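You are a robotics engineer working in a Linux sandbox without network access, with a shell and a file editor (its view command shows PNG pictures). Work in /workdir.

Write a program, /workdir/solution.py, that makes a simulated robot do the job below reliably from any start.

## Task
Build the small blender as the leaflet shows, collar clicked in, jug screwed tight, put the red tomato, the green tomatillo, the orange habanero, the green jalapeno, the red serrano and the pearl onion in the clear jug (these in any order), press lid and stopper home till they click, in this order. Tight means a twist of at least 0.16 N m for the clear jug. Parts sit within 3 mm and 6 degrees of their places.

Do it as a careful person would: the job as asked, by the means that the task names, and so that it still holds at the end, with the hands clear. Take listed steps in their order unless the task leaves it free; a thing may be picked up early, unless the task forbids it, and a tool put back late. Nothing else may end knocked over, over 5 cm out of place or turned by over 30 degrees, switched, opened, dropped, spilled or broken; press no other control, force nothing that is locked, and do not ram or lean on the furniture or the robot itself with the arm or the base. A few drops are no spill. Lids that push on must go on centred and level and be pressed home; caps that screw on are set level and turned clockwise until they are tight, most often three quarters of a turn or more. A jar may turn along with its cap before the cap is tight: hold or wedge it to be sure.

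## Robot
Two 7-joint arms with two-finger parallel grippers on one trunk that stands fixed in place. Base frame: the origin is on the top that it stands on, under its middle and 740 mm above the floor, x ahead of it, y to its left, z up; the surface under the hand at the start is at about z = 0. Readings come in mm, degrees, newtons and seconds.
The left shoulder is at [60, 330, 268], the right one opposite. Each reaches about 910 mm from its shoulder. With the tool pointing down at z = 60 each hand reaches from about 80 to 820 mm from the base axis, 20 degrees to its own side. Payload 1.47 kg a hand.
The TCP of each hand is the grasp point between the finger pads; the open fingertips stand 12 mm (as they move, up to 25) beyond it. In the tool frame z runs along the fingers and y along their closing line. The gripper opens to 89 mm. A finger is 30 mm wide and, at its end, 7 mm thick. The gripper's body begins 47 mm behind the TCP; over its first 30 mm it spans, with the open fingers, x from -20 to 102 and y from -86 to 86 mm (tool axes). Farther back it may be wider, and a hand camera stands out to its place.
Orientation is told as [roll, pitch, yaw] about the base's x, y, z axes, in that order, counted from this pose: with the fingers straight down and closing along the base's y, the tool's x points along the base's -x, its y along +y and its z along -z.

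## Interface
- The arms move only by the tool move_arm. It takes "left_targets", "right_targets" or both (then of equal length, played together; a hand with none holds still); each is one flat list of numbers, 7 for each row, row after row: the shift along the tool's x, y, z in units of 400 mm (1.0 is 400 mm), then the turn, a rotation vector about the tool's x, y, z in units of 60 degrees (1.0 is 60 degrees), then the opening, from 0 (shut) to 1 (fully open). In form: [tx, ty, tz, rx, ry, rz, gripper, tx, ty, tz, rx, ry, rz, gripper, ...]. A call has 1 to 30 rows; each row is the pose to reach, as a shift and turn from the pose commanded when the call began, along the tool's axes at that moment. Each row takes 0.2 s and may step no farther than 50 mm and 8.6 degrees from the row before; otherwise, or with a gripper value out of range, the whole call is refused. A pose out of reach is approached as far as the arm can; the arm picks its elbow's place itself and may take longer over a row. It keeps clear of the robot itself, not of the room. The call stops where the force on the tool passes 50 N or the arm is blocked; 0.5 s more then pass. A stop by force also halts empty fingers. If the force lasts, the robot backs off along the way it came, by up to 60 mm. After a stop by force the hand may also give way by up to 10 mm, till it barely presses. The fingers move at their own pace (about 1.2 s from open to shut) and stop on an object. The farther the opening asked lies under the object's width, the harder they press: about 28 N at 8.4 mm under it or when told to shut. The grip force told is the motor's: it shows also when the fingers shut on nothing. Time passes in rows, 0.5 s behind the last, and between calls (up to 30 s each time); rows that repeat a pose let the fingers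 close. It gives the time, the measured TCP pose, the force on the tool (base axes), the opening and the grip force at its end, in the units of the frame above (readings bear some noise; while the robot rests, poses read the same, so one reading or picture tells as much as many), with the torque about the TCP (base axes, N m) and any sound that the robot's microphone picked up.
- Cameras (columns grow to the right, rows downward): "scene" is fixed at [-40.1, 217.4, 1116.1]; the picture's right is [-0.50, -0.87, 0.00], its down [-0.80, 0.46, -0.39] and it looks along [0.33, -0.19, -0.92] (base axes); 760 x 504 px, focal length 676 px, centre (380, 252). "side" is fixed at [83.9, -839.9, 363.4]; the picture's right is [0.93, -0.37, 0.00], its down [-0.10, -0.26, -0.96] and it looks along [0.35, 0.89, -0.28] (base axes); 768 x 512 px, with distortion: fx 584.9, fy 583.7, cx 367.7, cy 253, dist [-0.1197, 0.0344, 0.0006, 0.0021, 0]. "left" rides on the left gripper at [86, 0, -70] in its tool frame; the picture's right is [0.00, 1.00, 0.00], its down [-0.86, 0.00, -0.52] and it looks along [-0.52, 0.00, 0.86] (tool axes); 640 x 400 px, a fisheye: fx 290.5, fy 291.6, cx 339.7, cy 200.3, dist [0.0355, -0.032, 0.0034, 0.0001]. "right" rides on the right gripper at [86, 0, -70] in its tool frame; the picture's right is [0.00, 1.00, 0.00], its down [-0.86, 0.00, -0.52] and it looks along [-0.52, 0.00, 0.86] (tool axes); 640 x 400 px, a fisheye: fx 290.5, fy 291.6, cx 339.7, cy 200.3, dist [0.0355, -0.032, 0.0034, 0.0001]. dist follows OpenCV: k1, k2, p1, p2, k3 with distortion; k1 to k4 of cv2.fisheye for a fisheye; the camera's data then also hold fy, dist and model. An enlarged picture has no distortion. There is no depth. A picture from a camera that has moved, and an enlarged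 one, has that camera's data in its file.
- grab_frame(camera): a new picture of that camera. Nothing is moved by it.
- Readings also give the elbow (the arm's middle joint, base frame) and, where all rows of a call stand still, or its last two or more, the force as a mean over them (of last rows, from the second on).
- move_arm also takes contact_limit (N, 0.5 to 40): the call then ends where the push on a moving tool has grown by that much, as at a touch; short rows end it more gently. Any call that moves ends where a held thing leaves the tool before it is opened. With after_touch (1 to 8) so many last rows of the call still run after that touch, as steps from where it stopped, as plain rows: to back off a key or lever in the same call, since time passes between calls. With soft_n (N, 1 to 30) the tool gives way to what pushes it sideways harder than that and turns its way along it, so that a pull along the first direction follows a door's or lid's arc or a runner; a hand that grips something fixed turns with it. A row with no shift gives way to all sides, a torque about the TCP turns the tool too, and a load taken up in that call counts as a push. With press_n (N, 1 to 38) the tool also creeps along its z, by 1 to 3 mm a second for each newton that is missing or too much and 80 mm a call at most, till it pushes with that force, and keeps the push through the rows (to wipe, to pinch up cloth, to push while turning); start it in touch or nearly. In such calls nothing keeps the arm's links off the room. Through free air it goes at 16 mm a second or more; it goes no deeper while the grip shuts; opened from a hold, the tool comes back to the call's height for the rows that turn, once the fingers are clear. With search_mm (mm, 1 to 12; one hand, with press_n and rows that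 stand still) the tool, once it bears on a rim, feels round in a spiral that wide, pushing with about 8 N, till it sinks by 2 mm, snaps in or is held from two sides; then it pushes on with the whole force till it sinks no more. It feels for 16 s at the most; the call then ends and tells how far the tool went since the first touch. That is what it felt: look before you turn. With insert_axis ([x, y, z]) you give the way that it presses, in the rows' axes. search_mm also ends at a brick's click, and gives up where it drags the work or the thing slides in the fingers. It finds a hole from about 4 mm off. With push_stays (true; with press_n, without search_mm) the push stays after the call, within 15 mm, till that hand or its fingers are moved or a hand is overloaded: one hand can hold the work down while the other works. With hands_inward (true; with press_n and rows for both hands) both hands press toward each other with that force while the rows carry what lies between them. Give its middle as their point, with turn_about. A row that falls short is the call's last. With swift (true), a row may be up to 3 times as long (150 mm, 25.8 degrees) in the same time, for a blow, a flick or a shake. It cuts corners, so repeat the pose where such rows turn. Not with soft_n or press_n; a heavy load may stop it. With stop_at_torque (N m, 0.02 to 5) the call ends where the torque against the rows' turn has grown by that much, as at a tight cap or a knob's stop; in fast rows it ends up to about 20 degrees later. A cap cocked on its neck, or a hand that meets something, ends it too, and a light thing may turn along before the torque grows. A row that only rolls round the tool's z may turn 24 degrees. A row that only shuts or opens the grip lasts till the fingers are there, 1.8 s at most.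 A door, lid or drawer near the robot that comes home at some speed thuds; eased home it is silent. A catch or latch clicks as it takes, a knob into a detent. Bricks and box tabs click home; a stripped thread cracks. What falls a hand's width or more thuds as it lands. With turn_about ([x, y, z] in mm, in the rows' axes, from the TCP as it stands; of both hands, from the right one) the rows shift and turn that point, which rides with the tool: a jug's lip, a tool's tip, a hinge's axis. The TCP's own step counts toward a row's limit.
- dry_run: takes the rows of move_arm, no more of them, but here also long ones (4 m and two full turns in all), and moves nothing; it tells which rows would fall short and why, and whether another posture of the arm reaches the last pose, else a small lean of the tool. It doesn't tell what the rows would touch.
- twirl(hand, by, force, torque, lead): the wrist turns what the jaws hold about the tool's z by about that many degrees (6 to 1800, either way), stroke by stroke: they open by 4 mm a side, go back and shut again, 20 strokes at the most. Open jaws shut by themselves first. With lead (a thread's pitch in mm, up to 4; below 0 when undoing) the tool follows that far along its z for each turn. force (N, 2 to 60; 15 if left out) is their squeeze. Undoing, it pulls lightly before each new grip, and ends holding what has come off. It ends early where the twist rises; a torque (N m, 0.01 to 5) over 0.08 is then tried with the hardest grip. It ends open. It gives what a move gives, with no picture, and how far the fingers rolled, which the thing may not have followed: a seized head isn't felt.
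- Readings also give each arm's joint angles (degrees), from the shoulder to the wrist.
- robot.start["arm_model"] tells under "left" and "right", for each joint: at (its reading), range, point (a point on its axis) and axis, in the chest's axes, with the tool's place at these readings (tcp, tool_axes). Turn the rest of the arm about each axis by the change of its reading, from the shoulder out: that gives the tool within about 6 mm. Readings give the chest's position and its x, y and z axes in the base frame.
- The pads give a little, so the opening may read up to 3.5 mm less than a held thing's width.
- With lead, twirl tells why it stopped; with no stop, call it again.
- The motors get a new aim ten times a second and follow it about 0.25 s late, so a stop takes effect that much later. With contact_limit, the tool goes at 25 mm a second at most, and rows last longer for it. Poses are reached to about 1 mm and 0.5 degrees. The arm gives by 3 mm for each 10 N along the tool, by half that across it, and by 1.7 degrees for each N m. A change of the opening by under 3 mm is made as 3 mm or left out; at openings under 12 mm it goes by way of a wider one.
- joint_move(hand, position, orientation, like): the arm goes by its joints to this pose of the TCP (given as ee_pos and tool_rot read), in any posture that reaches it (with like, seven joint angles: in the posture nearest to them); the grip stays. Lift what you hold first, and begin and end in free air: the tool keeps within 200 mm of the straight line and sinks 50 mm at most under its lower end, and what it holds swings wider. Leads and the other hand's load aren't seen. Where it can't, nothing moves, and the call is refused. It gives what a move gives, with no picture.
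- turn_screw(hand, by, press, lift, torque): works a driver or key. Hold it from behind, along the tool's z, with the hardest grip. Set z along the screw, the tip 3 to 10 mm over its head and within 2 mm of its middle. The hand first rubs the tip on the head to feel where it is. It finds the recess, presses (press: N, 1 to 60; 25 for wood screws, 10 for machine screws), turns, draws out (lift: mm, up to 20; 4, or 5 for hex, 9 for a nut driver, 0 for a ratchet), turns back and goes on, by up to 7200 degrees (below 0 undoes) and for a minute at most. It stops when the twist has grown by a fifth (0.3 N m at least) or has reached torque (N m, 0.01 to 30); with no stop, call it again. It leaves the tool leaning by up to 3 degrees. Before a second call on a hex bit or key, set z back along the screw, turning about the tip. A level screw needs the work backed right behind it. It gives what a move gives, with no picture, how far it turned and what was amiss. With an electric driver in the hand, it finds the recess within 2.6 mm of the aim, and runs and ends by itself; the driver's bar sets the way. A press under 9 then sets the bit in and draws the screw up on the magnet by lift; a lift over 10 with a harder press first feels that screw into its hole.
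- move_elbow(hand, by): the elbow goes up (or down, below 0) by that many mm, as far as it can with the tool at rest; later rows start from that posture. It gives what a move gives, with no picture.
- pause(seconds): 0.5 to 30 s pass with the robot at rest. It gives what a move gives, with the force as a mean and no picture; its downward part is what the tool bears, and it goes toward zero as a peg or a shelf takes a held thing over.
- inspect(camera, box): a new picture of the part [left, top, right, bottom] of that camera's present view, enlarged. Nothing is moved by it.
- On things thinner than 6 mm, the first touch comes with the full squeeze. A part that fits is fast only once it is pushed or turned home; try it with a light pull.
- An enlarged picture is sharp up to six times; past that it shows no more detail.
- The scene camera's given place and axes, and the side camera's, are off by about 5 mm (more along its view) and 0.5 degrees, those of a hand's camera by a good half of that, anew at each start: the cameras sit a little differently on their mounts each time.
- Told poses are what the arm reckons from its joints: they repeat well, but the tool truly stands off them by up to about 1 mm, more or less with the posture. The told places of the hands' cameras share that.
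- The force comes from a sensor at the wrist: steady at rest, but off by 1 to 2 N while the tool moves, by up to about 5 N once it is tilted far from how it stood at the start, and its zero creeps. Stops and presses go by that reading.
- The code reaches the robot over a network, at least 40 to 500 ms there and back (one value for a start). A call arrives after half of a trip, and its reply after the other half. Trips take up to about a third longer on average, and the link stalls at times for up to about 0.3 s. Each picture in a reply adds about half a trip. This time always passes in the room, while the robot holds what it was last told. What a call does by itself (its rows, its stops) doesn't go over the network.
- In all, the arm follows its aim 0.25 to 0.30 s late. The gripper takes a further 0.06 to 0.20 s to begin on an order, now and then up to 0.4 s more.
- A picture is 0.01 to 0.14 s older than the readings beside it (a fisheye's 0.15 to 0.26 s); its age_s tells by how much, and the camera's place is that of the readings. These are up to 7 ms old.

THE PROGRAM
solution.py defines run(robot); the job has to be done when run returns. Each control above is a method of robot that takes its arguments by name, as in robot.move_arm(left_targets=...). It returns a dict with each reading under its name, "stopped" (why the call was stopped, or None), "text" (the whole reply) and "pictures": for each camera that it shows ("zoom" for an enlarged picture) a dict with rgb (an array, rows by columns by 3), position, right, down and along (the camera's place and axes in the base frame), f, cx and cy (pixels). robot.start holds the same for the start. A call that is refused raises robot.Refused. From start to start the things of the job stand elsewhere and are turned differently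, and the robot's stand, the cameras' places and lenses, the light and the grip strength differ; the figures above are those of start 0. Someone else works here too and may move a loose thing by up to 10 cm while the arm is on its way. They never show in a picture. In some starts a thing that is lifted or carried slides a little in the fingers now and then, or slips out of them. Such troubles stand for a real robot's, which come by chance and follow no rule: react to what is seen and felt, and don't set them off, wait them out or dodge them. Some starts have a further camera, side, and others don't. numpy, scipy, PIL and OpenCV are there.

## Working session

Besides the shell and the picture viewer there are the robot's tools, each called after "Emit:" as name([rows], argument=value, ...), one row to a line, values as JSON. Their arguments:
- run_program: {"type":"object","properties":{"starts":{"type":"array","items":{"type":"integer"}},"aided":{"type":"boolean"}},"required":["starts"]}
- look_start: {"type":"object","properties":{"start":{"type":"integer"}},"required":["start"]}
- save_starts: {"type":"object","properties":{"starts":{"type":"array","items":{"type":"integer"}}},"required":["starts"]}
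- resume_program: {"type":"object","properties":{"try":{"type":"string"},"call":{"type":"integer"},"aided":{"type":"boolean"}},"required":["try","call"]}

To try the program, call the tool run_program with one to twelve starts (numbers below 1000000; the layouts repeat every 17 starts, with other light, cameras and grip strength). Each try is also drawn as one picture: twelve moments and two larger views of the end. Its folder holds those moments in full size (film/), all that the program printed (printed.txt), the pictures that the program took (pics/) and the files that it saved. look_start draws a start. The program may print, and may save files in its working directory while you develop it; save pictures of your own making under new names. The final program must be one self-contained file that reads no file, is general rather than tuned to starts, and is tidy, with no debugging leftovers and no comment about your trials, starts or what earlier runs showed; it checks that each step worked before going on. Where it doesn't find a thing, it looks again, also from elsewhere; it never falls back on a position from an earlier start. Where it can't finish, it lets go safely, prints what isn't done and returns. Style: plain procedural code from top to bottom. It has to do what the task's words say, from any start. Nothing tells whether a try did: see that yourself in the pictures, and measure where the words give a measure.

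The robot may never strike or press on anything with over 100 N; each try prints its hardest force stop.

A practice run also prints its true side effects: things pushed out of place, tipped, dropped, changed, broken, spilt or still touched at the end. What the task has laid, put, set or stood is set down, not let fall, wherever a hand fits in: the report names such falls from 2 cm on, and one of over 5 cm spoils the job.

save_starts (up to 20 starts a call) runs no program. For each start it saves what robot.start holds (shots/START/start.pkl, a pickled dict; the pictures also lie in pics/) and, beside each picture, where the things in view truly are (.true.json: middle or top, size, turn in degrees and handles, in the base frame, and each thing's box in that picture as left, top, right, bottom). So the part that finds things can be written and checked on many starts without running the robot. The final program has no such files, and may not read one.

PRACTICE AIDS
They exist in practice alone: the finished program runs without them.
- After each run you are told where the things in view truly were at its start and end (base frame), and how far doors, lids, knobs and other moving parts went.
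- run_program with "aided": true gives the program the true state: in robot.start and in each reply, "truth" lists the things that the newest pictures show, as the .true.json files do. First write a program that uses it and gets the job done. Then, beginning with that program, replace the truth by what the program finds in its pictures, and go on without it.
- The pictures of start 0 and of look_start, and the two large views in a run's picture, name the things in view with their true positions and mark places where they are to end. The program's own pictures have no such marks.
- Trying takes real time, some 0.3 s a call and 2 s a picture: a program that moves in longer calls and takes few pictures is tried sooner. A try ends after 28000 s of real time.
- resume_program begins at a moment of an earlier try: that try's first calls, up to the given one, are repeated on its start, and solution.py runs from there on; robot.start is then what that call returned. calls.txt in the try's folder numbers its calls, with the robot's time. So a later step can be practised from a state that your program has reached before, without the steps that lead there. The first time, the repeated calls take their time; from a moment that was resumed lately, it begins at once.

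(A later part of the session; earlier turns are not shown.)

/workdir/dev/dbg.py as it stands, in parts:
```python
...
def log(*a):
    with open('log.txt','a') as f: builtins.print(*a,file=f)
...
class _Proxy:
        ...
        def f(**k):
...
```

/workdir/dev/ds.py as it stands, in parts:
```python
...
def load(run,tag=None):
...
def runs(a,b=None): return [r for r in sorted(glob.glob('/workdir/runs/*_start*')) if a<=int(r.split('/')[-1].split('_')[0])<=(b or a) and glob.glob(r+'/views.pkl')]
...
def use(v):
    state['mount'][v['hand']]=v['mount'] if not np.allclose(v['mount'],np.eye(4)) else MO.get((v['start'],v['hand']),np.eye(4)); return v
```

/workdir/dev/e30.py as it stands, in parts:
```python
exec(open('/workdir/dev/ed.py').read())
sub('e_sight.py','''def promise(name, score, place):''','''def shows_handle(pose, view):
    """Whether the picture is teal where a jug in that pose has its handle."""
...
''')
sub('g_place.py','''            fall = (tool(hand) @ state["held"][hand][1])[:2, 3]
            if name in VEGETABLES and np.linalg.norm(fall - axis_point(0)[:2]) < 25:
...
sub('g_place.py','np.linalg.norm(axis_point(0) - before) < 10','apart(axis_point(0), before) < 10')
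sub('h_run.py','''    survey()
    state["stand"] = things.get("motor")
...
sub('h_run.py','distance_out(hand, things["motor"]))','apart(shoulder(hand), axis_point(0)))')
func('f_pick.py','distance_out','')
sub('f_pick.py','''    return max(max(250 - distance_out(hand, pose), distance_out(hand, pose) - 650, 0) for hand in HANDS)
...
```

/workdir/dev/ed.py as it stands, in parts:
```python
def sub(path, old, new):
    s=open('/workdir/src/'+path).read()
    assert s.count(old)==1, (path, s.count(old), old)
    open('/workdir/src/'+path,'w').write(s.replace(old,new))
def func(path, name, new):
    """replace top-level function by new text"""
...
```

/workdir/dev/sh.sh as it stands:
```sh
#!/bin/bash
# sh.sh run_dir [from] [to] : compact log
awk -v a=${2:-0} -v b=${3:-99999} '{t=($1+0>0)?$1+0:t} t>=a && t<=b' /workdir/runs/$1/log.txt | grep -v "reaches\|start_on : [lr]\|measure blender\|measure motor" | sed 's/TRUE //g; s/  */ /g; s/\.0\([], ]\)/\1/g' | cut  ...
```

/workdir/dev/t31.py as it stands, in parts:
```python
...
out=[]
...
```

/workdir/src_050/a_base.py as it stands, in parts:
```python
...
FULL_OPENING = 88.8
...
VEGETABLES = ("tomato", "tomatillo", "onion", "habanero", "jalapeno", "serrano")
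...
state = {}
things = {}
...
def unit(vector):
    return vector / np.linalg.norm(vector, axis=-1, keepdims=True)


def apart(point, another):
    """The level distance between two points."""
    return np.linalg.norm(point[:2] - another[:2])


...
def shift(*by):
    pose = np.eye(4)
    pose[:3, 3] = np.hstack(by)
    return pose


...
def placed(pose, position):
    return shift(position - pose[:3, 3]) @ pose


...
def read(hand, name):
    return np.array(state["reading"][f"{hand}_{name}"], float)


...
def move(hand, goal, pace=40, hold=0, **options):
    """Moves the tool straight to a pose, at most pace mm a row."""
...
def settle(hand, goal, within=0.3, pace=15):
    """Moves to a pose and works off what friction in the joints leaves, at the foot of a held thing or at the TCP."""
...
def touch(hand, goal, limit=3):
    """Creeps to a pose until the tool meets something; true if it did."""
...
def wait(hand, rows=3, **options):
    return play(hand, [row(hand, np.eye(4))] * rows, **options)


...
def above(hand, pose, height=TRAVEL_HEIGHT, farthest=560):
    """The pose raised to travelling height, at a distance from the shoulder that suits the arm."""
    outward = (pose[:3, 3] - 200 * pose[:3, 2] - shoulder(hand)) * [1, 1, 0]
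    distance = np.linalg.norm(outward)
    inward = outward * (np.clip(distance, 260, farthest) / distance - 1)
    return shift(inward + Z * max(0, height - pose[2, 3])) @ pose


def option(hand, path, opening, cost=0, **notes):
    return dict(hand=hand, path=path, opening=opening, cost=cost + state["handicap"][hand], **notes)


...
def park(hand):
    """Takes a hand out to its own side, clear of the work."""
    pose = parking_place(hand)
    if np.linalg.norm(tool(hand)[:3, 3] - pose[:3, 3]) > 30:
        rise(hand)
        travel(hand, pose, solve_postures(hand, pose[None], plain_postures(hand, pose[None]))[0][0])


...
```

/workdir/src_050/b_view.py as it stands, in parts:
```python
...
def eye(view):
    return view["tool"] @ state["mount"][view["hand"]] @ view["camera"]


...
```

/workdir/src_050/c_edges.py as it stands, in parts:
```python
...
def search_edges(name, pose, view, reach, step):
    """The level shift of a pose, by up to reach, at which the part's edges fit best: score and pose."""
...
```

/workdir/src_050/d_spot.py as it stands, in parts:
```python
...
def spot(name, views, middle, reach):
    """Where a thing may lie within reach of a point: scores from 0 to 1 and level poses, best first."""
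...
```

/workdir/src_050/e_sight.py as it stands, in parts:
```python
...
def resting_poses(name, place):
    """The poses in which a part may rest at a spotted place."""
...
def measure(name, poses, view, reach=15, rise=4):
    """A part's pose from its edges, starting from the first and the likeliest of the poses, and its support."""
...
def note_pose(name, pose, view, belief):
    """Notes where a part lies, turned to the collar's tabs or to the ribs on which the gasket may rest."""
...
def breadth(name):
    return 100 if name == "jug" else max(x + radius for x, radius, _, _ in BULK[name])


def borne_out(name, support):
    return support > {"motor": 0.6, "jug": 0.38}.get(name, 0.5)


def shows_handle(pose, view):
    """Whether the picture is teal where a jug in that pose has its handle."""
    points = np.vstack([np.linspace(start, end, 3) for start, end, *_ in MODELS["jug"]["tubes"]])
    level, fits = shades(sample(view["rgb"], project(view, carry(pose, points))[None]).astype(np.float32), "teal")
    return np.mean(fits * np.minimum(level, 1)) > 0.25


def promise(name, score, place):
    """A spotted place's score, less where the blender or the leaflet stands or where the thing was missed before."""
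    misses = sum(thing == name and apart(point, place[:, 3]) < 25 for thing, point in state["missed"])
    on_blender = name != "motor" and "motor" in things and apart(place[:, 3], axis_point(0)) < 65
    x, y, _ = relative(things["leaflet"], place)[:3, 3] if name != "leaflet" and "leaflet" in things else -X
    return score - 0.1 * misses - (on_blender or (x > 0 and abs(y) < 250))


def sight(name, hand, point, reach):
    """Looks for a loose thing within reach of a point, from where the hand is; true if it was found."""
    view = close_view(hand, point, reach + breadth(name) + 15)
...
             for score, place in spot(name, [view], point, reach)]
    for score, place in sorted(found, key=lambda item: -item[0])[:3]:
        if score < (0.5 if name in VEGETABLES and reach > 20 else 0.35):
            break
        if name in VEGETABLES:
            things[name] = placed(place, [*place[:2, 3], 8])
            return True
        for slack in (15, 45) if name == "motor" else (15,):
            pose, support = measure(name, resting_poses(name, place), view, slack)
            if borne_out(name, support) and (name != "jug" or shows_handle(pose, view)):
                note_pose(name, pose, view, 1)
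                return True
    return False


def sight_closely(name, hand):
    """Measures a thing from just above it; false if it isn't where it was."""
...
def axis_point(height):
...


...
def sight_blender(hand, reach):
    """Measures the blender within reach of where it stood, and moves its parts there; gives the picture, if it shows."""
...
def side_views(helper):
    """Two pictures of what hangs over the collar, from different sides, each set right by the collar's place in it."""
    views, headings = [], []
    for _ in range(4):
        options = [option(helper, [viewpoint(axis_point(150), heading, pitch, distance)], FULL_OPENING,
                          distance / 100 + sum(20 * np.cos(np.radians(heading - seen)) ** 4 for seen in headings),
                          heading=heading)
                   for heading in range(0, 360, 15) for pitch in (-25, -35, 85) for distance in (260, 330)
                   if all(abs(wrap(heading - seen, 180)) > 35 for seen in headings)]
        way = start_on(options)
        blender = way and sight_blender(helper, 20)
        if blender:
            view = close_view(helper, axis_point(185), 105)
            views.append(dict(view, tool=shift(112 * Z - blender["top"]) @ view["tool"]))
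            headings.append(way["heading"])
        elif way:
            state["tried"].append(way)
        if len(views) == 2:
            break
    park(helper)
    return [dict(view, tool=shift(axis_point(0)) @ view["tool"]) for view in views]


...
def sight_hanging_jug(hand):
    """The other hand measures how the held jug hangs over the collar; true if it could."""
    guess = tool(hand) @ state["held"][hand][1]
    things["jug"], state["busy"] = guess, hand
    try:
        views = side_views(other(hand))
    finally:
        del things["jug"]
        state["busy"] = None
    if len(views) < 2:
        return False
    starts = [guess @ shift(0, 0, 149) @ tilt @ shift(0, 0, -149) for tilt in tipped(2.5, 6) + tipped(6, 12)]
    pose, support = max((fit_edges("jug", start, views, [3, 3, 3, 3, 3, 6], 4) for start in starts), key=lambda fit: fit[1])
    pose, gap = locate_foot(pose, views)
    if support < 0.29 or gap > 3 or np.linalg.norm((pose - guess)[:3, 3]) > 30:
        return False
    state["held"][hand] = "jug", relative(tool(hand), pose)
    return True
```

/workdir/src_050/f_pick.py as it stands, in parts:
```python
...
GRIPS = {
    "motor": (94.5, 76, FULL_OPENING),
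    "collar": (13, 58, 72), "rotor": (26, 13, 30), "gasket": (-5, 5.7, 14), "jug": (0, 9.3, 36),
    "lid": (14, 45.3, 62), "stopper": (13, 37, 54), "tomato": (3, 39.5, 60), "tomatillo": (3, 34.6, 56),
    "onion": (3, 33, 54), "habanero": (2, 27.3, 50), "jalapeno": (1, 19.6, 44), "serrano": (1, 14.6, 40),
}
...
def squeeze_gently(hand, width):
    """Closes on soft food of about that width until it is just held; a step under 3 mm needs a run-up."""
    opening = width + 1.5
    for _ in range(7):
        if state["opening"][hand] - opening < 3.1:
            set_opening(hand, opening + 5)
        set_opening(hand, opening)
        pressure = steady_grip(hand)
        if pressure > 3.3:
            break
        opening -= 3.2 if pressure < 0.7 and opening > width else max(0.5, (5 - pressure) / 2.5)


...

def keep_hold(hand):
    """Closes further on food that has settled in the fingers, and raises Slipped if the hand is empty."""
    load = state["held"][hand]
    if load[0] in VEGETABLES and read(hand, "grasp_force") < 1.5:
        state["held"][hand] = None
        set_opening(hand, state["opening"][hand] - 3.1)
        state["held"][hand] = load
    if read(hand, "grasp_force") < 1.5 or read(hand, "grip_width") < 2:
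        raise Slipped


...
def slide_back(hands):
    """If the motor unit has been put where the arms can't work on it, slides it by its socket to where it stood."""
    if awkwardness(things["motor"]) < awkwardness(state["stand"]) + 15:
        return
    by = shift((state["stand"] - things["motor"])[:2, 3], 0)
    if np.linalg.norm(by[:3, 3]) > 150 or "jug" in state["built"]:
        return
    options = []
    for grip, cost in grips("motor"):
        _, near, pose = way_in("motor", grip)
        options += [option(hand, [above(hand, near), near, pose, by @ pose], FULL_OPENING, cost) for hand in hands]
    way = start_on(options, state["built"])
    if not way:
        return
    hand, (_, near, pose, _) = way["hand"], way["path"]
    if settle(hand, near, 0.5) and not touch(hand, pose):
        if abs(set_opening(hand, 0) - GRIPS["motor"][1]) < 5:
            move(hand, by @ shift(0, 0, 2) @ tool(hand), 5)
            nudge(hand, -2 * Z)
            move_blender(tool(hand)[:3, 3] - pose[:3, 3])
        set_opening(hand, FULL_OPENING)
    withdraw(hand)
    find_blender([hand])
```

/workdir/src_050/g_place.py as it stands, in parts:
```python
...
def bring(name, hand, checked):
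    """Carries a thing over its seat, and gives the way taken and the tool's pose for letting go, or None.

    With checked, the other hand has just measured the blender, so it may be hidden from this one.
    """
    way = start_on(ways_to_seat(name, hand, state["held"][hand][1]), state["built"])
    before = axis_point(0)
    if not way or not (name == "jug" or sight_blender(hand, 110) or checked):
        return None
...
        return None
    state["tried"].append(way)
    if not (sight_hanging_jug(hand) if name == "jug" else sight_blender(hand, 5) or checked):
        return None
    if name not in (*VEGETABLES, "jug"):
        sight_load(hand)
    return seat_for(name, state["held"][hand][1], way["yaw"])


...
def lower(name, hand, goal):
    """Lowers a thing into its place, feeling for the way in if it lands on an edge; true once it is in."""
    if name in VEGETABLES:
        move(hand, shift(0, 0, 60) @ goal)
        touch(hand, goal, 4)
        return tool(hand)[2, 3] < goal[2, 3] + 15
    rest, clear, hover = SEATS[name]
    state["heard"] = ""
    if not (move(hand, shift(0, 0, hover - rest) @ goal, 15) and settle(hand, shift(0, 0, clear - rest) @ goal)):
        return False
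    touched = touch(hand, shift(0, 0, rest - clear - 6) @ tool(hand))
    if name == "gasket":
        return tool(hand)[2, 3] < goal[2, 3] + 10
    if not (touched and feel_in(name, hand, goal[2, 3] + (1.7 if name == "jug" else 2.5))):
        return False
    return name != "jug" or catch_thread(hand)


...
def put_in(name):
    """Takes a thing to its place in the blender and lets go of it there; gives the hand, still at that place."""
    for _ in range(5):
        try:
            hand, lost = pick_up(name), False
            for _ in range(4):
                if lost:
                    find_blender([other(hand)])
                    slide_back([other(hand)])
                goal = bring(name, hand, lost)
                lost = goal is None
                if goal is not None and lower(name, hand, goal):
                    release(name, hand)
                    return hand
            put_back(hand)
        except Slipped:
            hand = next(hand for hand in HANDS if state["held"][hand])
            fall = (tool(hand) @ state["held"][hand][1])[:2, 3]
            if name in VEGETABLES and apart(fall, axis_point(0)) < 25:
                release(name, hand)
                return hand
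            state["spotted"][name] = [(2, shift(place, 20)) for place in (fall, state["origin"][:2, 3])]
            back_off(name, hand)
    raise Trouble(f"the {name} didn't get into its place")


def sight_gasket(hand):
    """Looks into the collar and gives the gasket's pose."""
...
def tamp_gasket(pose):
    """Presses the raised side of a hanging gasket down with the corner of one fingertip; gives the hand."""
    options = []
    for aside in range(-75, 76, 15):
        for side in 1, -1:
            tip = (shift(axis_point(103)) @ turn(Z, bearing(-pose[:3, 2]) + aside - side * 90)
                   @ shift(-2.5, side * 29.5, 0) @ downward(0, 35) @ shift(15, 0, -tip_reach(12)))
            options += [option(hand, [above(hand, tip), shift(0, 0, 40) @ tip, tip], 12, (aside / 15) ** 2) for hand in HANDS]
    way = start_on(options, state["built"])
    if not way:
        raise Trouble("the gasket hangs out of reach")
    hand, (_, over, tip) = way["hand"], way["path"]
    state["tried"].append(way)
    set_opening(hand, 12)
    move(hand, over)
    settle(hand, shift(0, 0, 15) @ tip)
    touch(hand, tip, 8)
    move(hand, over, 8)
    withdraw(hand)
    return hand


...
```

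```bash
cd /workdir && W=170 dev/sh.sh 050_start164 270 520 | grep -v "swing.*refused"; grep "swing.*refused" runs/050_start164/log.txt | head -12 | sed 's/  */ /g' | cut -c1-200;  grep "swing" runs/050_start168/log.txt | sed 's/  */ /g' | cut -c1-200 | awk 'NR%4==1' | head -20
```

```text
 270 gripped gasket w=6.8 f=27.3 rel [-8.9 20.6 19.8]
 272 take gasket left: True w=6.8 f=27.6 gasket [283, 45, 143] yaw -90 tilt 2 z [141, 146]
 284 measure gasket: #29 sup 0.84 err [-2.32 -2.39 0.06] tilt 15.5/14
 284 bring gasket left: True
 292 settle left: foot [ -0.32 -0.29 125.55]
 295 touch left: True short [ 0.4 -0.3 12.4] F [-1.3 0.9 2.2] [ -0.03 -0.46 115.93]gasket [411, -264, 117] yaw -48 tilt 15 z [108, 126]
 295 lower gasket left: True
 297 put_in gasket: gasket [412, -262, 105] yaw -50 tilt 9 z [97, 112]
 308 measure gasket: #30 sup 0.74 err [-0.33 0.74 0.74] tilt 10.0/9
 308 sight_gasket left: z 103.9 tilt 10 gasket [412, -262, 105] yaw -50 tilt 9 z [97, 112]
 330 touch left: True short [-0.27 0.2 7.08] F [-1. 2. 3.] 
 338 tamp_gasket : gasket [412, -262, 105] yaw -50 tilt 9 z [98, 112]
 342 measure gasket: #31 sup 0.72 err [-0.2 0.54 1.07] tilt 9.9/9
 342 sight_gasket left: z 104.3 tilt 9.9 gasket [412, -262, 105] yaw -50 tilt 9 z [98, 112]
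 366 touch right: True short [-0.27 0.57 6.58] F [-2.2 0. 3.4] 
 375 tamp_gasket : gasket [412, -262, 105] yaw -50 tilt 9 z [98, 112]
 379 measure gasket: #32 sup 0.65 err [ 0.88 1.66 -0.4 ] tilt 9.2/9
 379 sight_gasket right: z 102.8 tilt 9.2 gasket [412, -262, 105] yaw -50 tilt 9 z [98, 112]
 404 touch left: True short [-0.17 -0.02 6.08] F [-0.8 1.9 2. ] 
 411 tamp_gasket : gasket [412, -262, 105] yaw -50 tilt 9 z [98, 112]
 414 measure gasket: #33 sup 0.66 err [-0.32 0.2 0.66] tilt 9.5/9
 414 sight_gasket left: z 103.8 tilt 9.5 gasket [412, -262, 105] yaw -50 tilt 9 z [98, 112]
 434 touch right: True short [0.64 0.44 3.38] F [-0.4 0.6 1.6] 
 443 tamp_gasket : gasket [412, -262, 105] yaw -50 tilt 10 z [98, 113]
 445 measure gasket: #34 sup 0.68 err [2.3 0.21 0.87] tilt 10.5/10
 445 sight_gasket right: z 104.1 tilt 10.5 gasket [412, -262, 105] yaw -50 tilt 10 z [98, 113]
 471 touch left: False short [ 1.83 -0.43 7.18] F [0. 0.3 8.6] 
 478 tamp_gasket : gasket [412, -262, 104] yaw -49 tilt 7 z [99, 110]
 481 measure gasket: #35 sup 0.59 err [ 0.67 -1.5 1.52] tilt 8.8/7
 481 sight_gasket left: z 103.7 tilt 8.8 gasket [412, -262, 104] yaw -49 tilt 7 z [99, 110]
 [move_arm t=483.5 stop=None reach=True heard=None]
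 504 touch right: False short [1. 0.2 3.98] F [-1.7 1. 7.7] 
 512 tamp_gasket : gasket [412, -262, 103] yaw -49 tilt 3 z [99, 107]
 517 measure gasket: #36 sup 0.64 err [ 0.64 -0.28 0.2 ] tilt 3.6/3
 517 sight_gasket right: z 101.2 tilt 3.6 gasket [412, -262, 103] yaw -49 tilt 3 z [99, 107]
 517 fit_gasket : done gasket [412, -262, 103] yaw -49 tilt 3 z [99, 107]
 451 swing left: refused room 325/98/254 arm 417/173/173 from [-38, -30, -1, 117, 0, 93, 1] to [53, 14, 2, 83, 25, 57, -48] other [-39, -30, -1, 117, 0, 93, 0]
 558 swing left: refused room 325/-2/35 arm 414/67/67 from [-38, -30, -1, 117, 0, 94, 1] to [29, 58, 8, 27, 28, 101, 82] other [29, -4, 7, 118, -25, 103, -26]
 565 swing left: refused room 35/-16/128 arm 67/-94/53 from [28, 60, 11, 24, 25, 102, 84] to [75, -5, 1, 124, -39, 42, -108] other [29, -3, 7, 118, -25, 103, -25]
 565 swing left: refused room 35/-6/145 arm 67/-67/89 from [28, 60, 11, 24, 25, 102, 84] to [90, 2, 2, 141, -110, 69, 145] other [29, -3, 7, 118, -25, 103, -25]
 565 swing left: refused room 35/35/334 arm 67/-34/99 from [28, 60, 11, 24, 25, 102, 84] to [42, -21, 1, 99, 5, 113, 93] other [29, -3, 7, 118, -25, 103, -25]
 565 swing left: refused room 35/35/248 arm 67/-93/23 from [28, 60, 11, 24, 25, 102, 84] to [74, -30, 8, 135, -73, 78, 106] other [29, -3, 7, 118, -25, 103, -25]
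 565 swing left: refused room 35/-4/325 arm 67/67/410 from [28, 60, 11, 24, 25, 102, 84] to [-40, -30, 0, 117, 0, 93, 0] other [29, -3, 7, 118, -25, 103, -25]
 565 swing left: refused room 35/35/146 arm 67/-29/54 from [28, 60, 11, 24, 25, 102, 84] to [27, 3, -1, 139, 108, 70, -144] other [29, -3, 7, 118, -25, 103, -25]
 565 swing left: refused room 35/35/277 arm 67/-58/24 from [28, 60, 11, 24, 25, 102, 84] to [33, -28, -5, 130, 66, 94, -22] other [29, -3, 7, 118, -25, 103, -25]
 565 swing left: refused room 35/35/227 arm 67/-52/27 from [28, 60, 11, 24, 25, 102, 84] to [35, -30, -7, 139, 84, 76, -77] other [29, -3, 7, 118, -25, 103, -25]
 565 swing left: refused room 35/-4/325 arm 67/67/410 from [28, 60, 11, 24, 25, 102, 84] to [-40, -30, 0, 117, 0, 93, 0] other [29, -3, 7, 118, -25, 103, -25]
 565 swing left: refused room 35/4/128 arm 67/-83/60 from [28, 60, 11, 24, 25, 102, 84] to [63, -14, 4, 136, -26, 27, -137] other [29, -3, 7, 118, -25, 103, -25]
 337 swing right: refused room 326/42/128 arm 373/-36/68 from [-38, -31, -1, 117, -1, 93, 1] to [84, -8, 2, 125, -40, 57, -89] other [41, 7, 2, 105, -16, 111, -13]
 340 swing right: refused room 210/60/60 arm 16/-98/50 from [68, -27, 9, 131, -67, 96, 88] to [23, 32, 5, 70, 31, 90, 69] other [41, 7, 2, 105, -16, 111, -13]
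 349 swing right: refused room 60/60/262 arm 50/-81/35 from [23, 32, 5, 70, 30, 90, 69] to [62, -23, 4, 110, -36, 111, 88] other [41, 7, 3, 105, -16, 111, -13]
 362 swing right: refused room 183/141/325 arm 75/-6/370 from [90, -32, 6, 149, -95, 63, 118] to [-40, -30, 0, 117, 0, 93, 0] other [41, 7, 3, 105, -16, 111, -13]
 362 swing right: refused room 183/141/325 arm 75/-6/370 from [90, -32, 6, 149, -95, 63, 118] to [-40, -30, 0, 117, 0, 93, 0] other [41, 7, 3, 105, -16, 111, -13]
```

```bash
cd /workdir && python3 - <<'EOF'
import glob,re
for r in sorted(glob.glob('runs/04[89]_start*')+glob.glob('runs/050_start*')):
    L=open(r+'/log.txt').read().split('\n'); out=[]
    for i,l in enumerate(L):
        if 'sight_gasket' in l: before=re.findall(r'tilt (\d+) z',l)[0]
        if 'tamp_gasket' in l:
            t=[x for x in L[i-4:i] if 'touch' in x][-1]; m=re.search(r'(True|False) short \[(.*?)\] F \[(.*?)\]',t)
            s=[float(x) for x in m[2].split()]; f=[float(x) for x in m[3].split()]
            out.append(f"{before}>{re.findall(r'tilt (\d+) z',l)[0]} {m[1][0]} z{s[2]:.1f} F{f[2]:.0f}/{(f[0]**2+f[1]**2)**.5:.0f}")
    print(r[5:],' | '.join(out), ' JUG w',re.findall(r'gripped jug w=([\d.]+)','\n'.join(L)))
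EOF
grep "start_on" runs/050_start158/log.txt | sed 's/  */ /g' | head -12 | cut -c1-150
```

```text
048_start0   JUG w ['9.2', '9.2']
048_start27 10>8 T z7.6 F1/0 | 8>2 F z2.9 F7/1  JUG w ['9.3', '9.0']
048_start28 10>9 T z7.0 F2/1 | 9>14 T z3.7 F1/1 | 14>4 F z4.6 F6/1 | 4>2 F z2.9 F6/1  JUG w ['9.2', '9.2']
048_start29 8>6 F z5.5 F7/1  JUG w ['9.2', '9.2']
048_start35   JUG w ['8.7', '8.7']
048_start43 9>8 T z6.8 F1/0 | 8>2 F z2.6 F6/0  JUG w ['8.7', '8.7']
048_start48 10>4 F z3.1 F7/1  JUG w ['8.8', '8.8']
048_start53   JUG w ['9.2', '9.2']
048_start55   JUG w []
048_start57   JUG w ['8.7', '8.7']
048_start59 8>2 F z2.6 F7/1  JUG w ['9.2', '9.2']
048_start64 10>4 F z2.9 F6/1  JUG w ['9.6', '9.2', '9.2', '9.2']
049_start101 16>6 F z3.3 F6/1  JUG w ['9.2', '9.2']
049_start106 16>9 T z7.2 F1/1 | 9>7 T z6.7 F0/1 | 7>7 T z5.0 F0/0 | 7>5 F z3.2 F7/3  JUG w ['9.1', '9.1']
049_start111   JUG w ['8.8', '8.8']
049_start116 10>4 F z3.7 F6/0  JUG w ['8.8', '8.8']
049_start121 7>2 F z1.7 F4/1  JUG w ['8.8', '8.8']
049_start126   JUG w ['9.2', '9.2']
049_start131 10>5 F z3.4 F6/0  JUG w ['9.4', '9.4']
049_start136 16>2 F z2.1 F4/1  JUG w ['9.2', '9.2']
049_start141 12>10 T z7.4 F1/1 | 10>8 T z6.6 F0/2 | 8>5 F z2.8 F5/3  JUG w ['9.3', '9.3']
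049_start28 10>6 F z5.1 F6/2  JUG w ['9.2', '9.2']
049_start55 9>4 T z3.5 F0/0  JUG w ['0.0', '9.2', '9.2']
049_start64 16>11 T z6.3 F0/0 | 11>5 F z4.4 F6/1  JUG w ['9.2', '8.8']
050_start154   JUG w ['8.8', '8.4']
050_start156 11>9 F z5.0 F6/0 | 9>4 F z3.7 F5/1  JUG w ['10.8', '8.4', '8.8', '8.8']
050_start158   JUG w ['8.8', '8.8']
050_start159 16>16 T z12.5 F2/1 | 16>6 F z2.2 F6/4  JUG w ['9.1', '9.1']
050_start161 16>10 T z12.4 F2/1 | 10>4 F z1.4 F4/1  JUG w ['9.1', '9.1']
050_start162   JUG w ['8.7', '8.7']
050_start163 166>170 T z10.1 F0/1 | 170>175 F z5.6 F8/2 | 175>176 F z4.3 F7/3  JUG w ['8.8', '8.8']
050_start164 9>9 T z7.1 F3/2 | 9>9 T z6.6 F3/2 | 9>9 T z6.1 F2/2 | 9>10 T z3.4 F2/1 | 10>7 F z7.2 F9/0 | 7>3 F z4.0 F8/2  JUG w ['9.2', '9.2']
050_start166 16>3 F z2.7 F5/1  JUG w ['8.8', '8.8']
050_start168 8>5 F z3.5 F6/2  JUG w ['9.2', '9.2']
050_start28 8>4 F z4.3 F5/1  JUG w ['9.2', '9.2']
050_start55   JUG w []
 52 start_on : right total 56.3 {} z-axis [ 0. -0. -1.] x-axis [0.67 0.74 0. ]
 69 start_on : right total 57.6 {} z-axis [-0.16 -0.07 -0.98] x-axis [ 0.59 0.79 -0.15]
 88 start_on : right total 5.3 {} z-axis [-0.17 -0.05 -0.98] x-axis [ 0.94 0.29 -0.17]
 124 start_on : right total 7.3 {} z-axis [ 0. -0. -1.] x-axis [0.62 0.79 0. ]
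 150 start_on : NO WAY of 36
 160 start_on : right total 4.4 {} z-axis [-0.17 -0.05 -0.98] x-axis [ 0.95 0.25 -0.17]
 196 start_on : right total 7.0 {} z-axis [ 0. -0. -1.] x-axis [0.63 0.77 0. ]
 221 start_on : NO WAY of 36
 231 start_on : right total 3.1 {} z-axis [-0. -0. -1.] x-axis [ 0.97 0.26 -0. ]
 267 start_on : right total 6.3 {} z-axis [ 0. -0. -1.] x-axis [0.66 0.75 0. ]
 296 start_on : left total 59.9 {} z-axis [-0.06 0.16 -0.98] x-axis [ 0.78 -0.61 -0.15]
 328 start_on : left total 0.6 {} z-axis [ 0.01 0.02 -1. ] x-axis [ 0.19 -0.98 -0.02]
```

```bash
cd /workdir && grep -h "take jug.*w=" runs/03[5-9]_*/log.txt runs/04*/log.txt runs/05*/log.txt | grep -o "\(True\|False\) w=[0-9.]*" | sort | uniq -c | tr '\n' ';'; cat > dev/e31.py <<'EOF'
exec(open('/workdir/dev/ed.py').read())
func('e_sight.py','sight','''
def sight(name, hand, point, reach):
    """Looks for a loose thing within reach of a point, from where the hand is; true if it was found."""
    view = close_view(hand, point, reach + breadth(name) + 15)
    found = [(promise(name, score, place) - apart(place[:, 3], point) / 1000, place)
             for score, place in spot(name, [view], point, reach)]
    if name == "motor":
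        found.append((1, search_edges(name, shift(point[:2], 0), view, reach, 2.5)[1]))
    for score, place in sorted(found, key=lambda item: -item[0])[:3]:
        if score < (0.5 if name in VEGETABLES and reach > 20 else 0.35):
            break
        if name in VEGETABLES:
            things[name] = placed(place, [*place[:2, 3], 8])
            return True
        pose, support = measure(name, resting_poses(name, place), view)
        if borne_out(name, support) and (name != "jug" or shows_handle(pose, view)):
            note_pose(name, pose, view, 1)
            return True
    return False
''')
sub('e_sight.py','''        elif way:
            state["tried"].append(way)
        if len(views) == 2:
            break
    park(helper)
''','''        elif way:
            state["tried"].append(way)
        park(helper)
        if len(views) == 2:
            break
''')
sub('f_pick.py','''        options += [option(hand, [above(hand, near), near, pose, by @ pose], FULL_OPENING, cost) for hand in hands]
''','''        cost += 20 * (pose[:3, 0] @ unit(by[:3, 3])) ** 2
        options += [option(hand, [above(hand, near), near, pose, by @ pose], FULL_OPENING, cost) for hand in hands]
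''')
sub('g_place.py','''    touch(hand, tip, 8)
''','''    touch(hand, tip)
    wait(hand, 10, press_n=13, insert_axis=(-tip[2, :3]).tolist())
''')
sub('g_place.py','''    if not (move(hand, shift(0, 0, hover - rest) @ goal, 15) and settle(hand, shift(0, 0, clear - rest) @ goal)):
        return False
''','''    ready = shift(0, 0, clear - rest) @ goal
    if not move(hand, shift(0, 0, hover - rest) @ goal, 15) or touch(hand, ready, 6) or not settle(hand, ready):
        return False
''')
sub('g_place.py','''            for _ in range(4):
                if lost:
''','''            for _ in range(4):
                if name == "jug" and read(hand, "grip_width") < GRIPS[name][1] - 1.6:
                    break
                if lost:
''')
sub('g_place.py','''    """Takes a thing to its place in the blender and lets go of it there; gives the hand, still at that place."""
''','''    """Takes a thing to its place in the blender and lets go of it there; gives the hand, still at that place.

    A thing that won't go in, or a jug that has slid out to the fingertips, is put back and gripped afresh.
    """
''')
sub('h_run.py','''    for _ in range(7):
        pose = sight_gasket(hand)''','''    for _ in range(10):
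        pose = sight_gasket(hand)''')
EOF
python3 dev/e31.py && ./mk.sh log && cat > dev/t51.py <<'EOF'
exec(open('/workdir/dev/ds.py').read())
import time
for r in runs(48,50):
    for v in load(r,'sight motor'):
        use(v); things.clear(); things.update({k:p.copy() for k,p in v['things'].items()})
        E=eye(v); d=E[:3,2]; pt=E[:3,3]+d*(92-E[2,3])/d[2]
        close_view=lambda *a:v
        t=time.time(); ok=sight('motor',v['hand'],pt,110); tm=v['true']['motor'][:3,3]
        print(r[-11:],v['no'],'off',int(apart(pt,tm)),ok,round(float(apart(things['motor'][:,3],tm)),1) if ok else '', round(time.time()-t,1),end=' | ')
EOF
OMP_NUM_THREADS=1 python3 dev/t51.py;  OMP_NUM_THREADS=1 python3 dev/t45.py motor
```

```text
      1 False w=0.0;      1 False w=35.6;      1 False w=38.2;      1 True w=10.4;      1 True w=6.0;      3 True w=8.4;      1 True w=8.5;      1 True w=8.6;      8 True w=8.7;     12 True w=8.8;      2 True w=8.9;      1 True w=9.0;      3 True w=9.1;     28 True w=9.2;     10 True w=9.3;     10 True w=9.4;/048_start0 7 off 2 True 0.8 0.6 | 048_start27 7 off 2 True 1.9 0.5 | 048_start29 7 off 4 True 2.4 0.5 | 048_start55 7 off 3 True 1.1 0.5 | 048_start55 8 off 365 False  0.7 | 048_start55 9 off 419 False  0.5 | 048_start55 16 off 3 True 1.9 0.4 | 048_start55 17 off 467 False  0.5 | 048_start55 18 off 321 False  0.5 | 048_start55 19 off 405 False  0.4 | 048_start55 26 off 5 True 1.0 0.5 | 048_start55 27 off 352 False  0.5 | 048_start55 28 off 562 False  0.6 | 048_start55 29 off 294 False  0.6 | 048_start57 7 off 158 False  0.6 | 048_start57 8 off 1 True 1.8 0.4 | 49_start126 7 off 6 True 6.0 0.4 | 049_start64 7 off 1 True 1.4 0.4 | 50_start154 7 off 8 True 4.4 0.4 | 50_start156 7 off 1 True 5.5 0.5 | 50_start158 7 off 0 True 2.7 0.5 | 50_start158 9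 off 91 True 2.4 0.5 | 50_start158 17 off 2 True 1.4 0.5 | 50_start158 22 off 2 True 1.2 0.4 | 50_start159 7 off 6 True 2.1 0.4 | 50_start161 7 off 1 True 2.3 0.6 | 50_start162 7 off 6 True 3.2 0.4 | 50_start163 7 off 3 True 4.2 0.4 | 50_start164 7 off 3 True 2.4 0.4 | 50_start166 7 off 8 True 4.2 0.4 | 50_start168 7 off 4 True 2.3 0.5 | 050_start28 7 off 5 True 3.5 0.4 | 050_start55 7 off 4 True 1.2 0.5 | 050_start55 9 off 97 True 1.3 0.4 | 050_start55 10 off 374 False  0.5 | 050_start55 11 off 319 False  0.5 | 050_start55 12 off 404 False  0.5 | 050_start55 19 off 458 False  0.5 | 050_start55 20 off 4 True 1.6 0.5 | 050_start55 21 off 463 False  0.4 | 050_start55 22 off 301 False  0.5 | 050_start55 23 off 339 False  0.5 | 050_start55 30 off 366 False  0.5 | 050_start55 31 off 9 True 1.0 0.5 | 050_start55 32 off 602 False  0.7 | 050_start55 33 off 245 False  0.5 | 050_start55 34 off 511 False  0.4 | motor 15 {'none': [], 'warm': [], 'cool': [], 'green': [], 'pink': []}
```

```bash
cd /workdir && grep -h "locate_foot" runs/04[89]*/log.txt runs/05*/log.txt | grep -o "gap [0-9.]*" | sort | cut -c5- | tr '\n' ' '; cat > dev/e32.py <<'EOF'
exec(open('/workdir/dev/ed.py').read())
sub('g_place.py','''                if name == "jug" and read(hand, "grip_width") < GRIPS[name][1] - 1.6:
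''','''                if hangs_loose(name, hand):
''')
sub('f_pick.py','''def keep_hold(hand):''','''def hangs_loose(name, hand):
    """Whether the hand has the jug and its rim has slid out to the fingertips."""
    return name == "jug" and read(hand, "grip_width") < GRIPS[name][1] - 1.6


def keep_hold(hand):''')
sub('g_place.py','''    A thing that won't go in, or a jug that has slid out to the fingertips, is put back and gripped afresh.
''','''    A thing that won't go in, or that hangs loose, is put back and gripped afresh.
''')
sub('g_place.py','''    if not way or not (name == "jug" or sight_blender(hand, 110) or checked):
        return None
    if apart(axis_point(0), before) > 5 or not move(hand, way["path"][1]):
        return None
    state["tried"].append(way)
''','''    if not way or hangs_loose(name, hand) or not (name == "jug" or sight_blender(hand, 110) or checked):
        return None
    if apart(axis_point(0), before) > 5:
        return None
    state["tried"].append(way)
    if not move(hand, shift(0, 0, 25) @ way["path"][1]) or touch(hand, way["path"][1], 6):
        return None
''')
sub('e_sight.py','gap > 3 or','gap > 1.5 or')
EOF
python3 dev/e32.py && ./mk.sh log && cp -r src src_051; W=170 dev/sh.sh 050_start163 625 660 | grep -v "swing.*refused"; W=170 dev/sh.sh 050_start161 255 290 | grep -v "swing.*refused";  W=170 dev/sh.sh 050_start163 372 402 | grep -v "swing.*refused"; grep -h "measure blender" runs/050_start161/log.txt | sed -n '3,8p'
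```

```text
0.00 0.00 0.01 0.03 0.03 0.03 0.05 0.06 0.09 0.09 0.11 0.11 0.12 0.13 0.13 0.14 0.14 0.16 0.17 0.18 0.18 0.18 0.19 0.20 0.20 0.21 0.21 0.22 0.23 0.25 0.25 0.26 0.26 0.29 0.30 0.31 0.31 0.34 0.36 0.46 0.55 0.55 0.60 0.62 2.04 2.46 4.28  627 locate_foot : gap 0.03 moved [-3.11 6.55 -5.96]
 627 sight_hanging_jug left: True ctr-err [-0.16 4.68 -2.54] yaw -1 tilt 6.1/2 foot [ 3.99 -8.05 125.42] motor err [0.27 0.22 0. ] tilt 0.0/0 yaw 0 jug [419, -187, 202] y
 627 bring jug left: True
 637 settle left: foot [ -0.82 -0.07 115.02]
 640 touch left: True short [ 0. -0.5 8.3] F [0.5 0.2 0.4] [ -0.65 -0.6 111.37]jug [417, -187, 188] yaw 37 tilt 4 z [108, 267]
 642 feel_in jug left: True took 2s by [ 0.3 0.2 -0.9] jug [418, -187, 187] yaw 37 tilt 4 z [107, 267]
 645 orbit left: -20 tw -0.03 F [ 0.8 0.2 -0.1] z 263.2 rel 206 m 171 [400, -191] foot 107 tilt 4
 647 orbit left: -20 tw -0.01 F [1. 0.4 0.4] z 263.1 rel 186 m 171 [400, -191] foot 107 tilt 4
 650 orbit left: -20 tw 0.01 F [ 0.8 0.5 -0. ] z 263.2 rel 166 m 171 [400, -191] foot 107 tilt 4
 651 touch left: False short [-0.1 0.3 -1.2] F [ 0.3 0.5 -1.6] [ -2.12 1.31 115.16]jug [415, -206, 192] yaw -23 tilt 4 z [113, 272]
 655 catch_thread left: False
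 655 lower jug left: False
 256 touch right: False short [-0.27 0.39 -0.92] F [ 0.7 -0.3 1.3] 
 257 gripped gasket w=6.4 f=27.7 rel [ -8.4 -19.4 19.4]
 258 gripped gasket w=6.4 f=27.3 rel [ -8.8 -19.8 20. ]
 260 take gasket right: True w=6.4 f=27.3 gasket [230, 79, 143] yaw -94 tilt 2 z [141, 146]
 268 DRIFT gasket move_arm close_view right z=270 by [ 0.7 -1.6 -1. ] w=6.4 f=26.9
 268 bring gasket right: False
 283 find_blender : left
 372 gripped gasket w=5.6 f=26.7 rel [-7.3 21.3 17.2]
 374 take gasket left: True w=5.6 f=27 gasket [350, 9, 143] yaw 135 tilt 163 z [134, 152]
 386 bring gasket left: False
 401 find_blender : right
   208         measure blender: #22 sup 0.78 err [-0.7  -0.95 -0.01] tilt 0.1/0 yaw 0
   212         measure blender: #23 sup 0.88 err [-0.55 -0.76  0.  ] tilt 0.3/0 yaw 0
   268         measure blender: #27 sup 0.41 err [ 2.48  1.28 -0.13] tilt 0.0/0 yaw 0
   279         measure blender: #28 sup 0.86 err [ 1.62  0.23 -0.43] tilt 0.1/0 yaw -0
   283         measure blender: #29 sup 0.90 err [ 0.41 -0.35  0.15] tilt 0.2/0 yaw 0
   294         measure blender: #30 sup 0.57 err [-0.61 -1.78 -0.31] tilt 0.1/0 yaw 0
```

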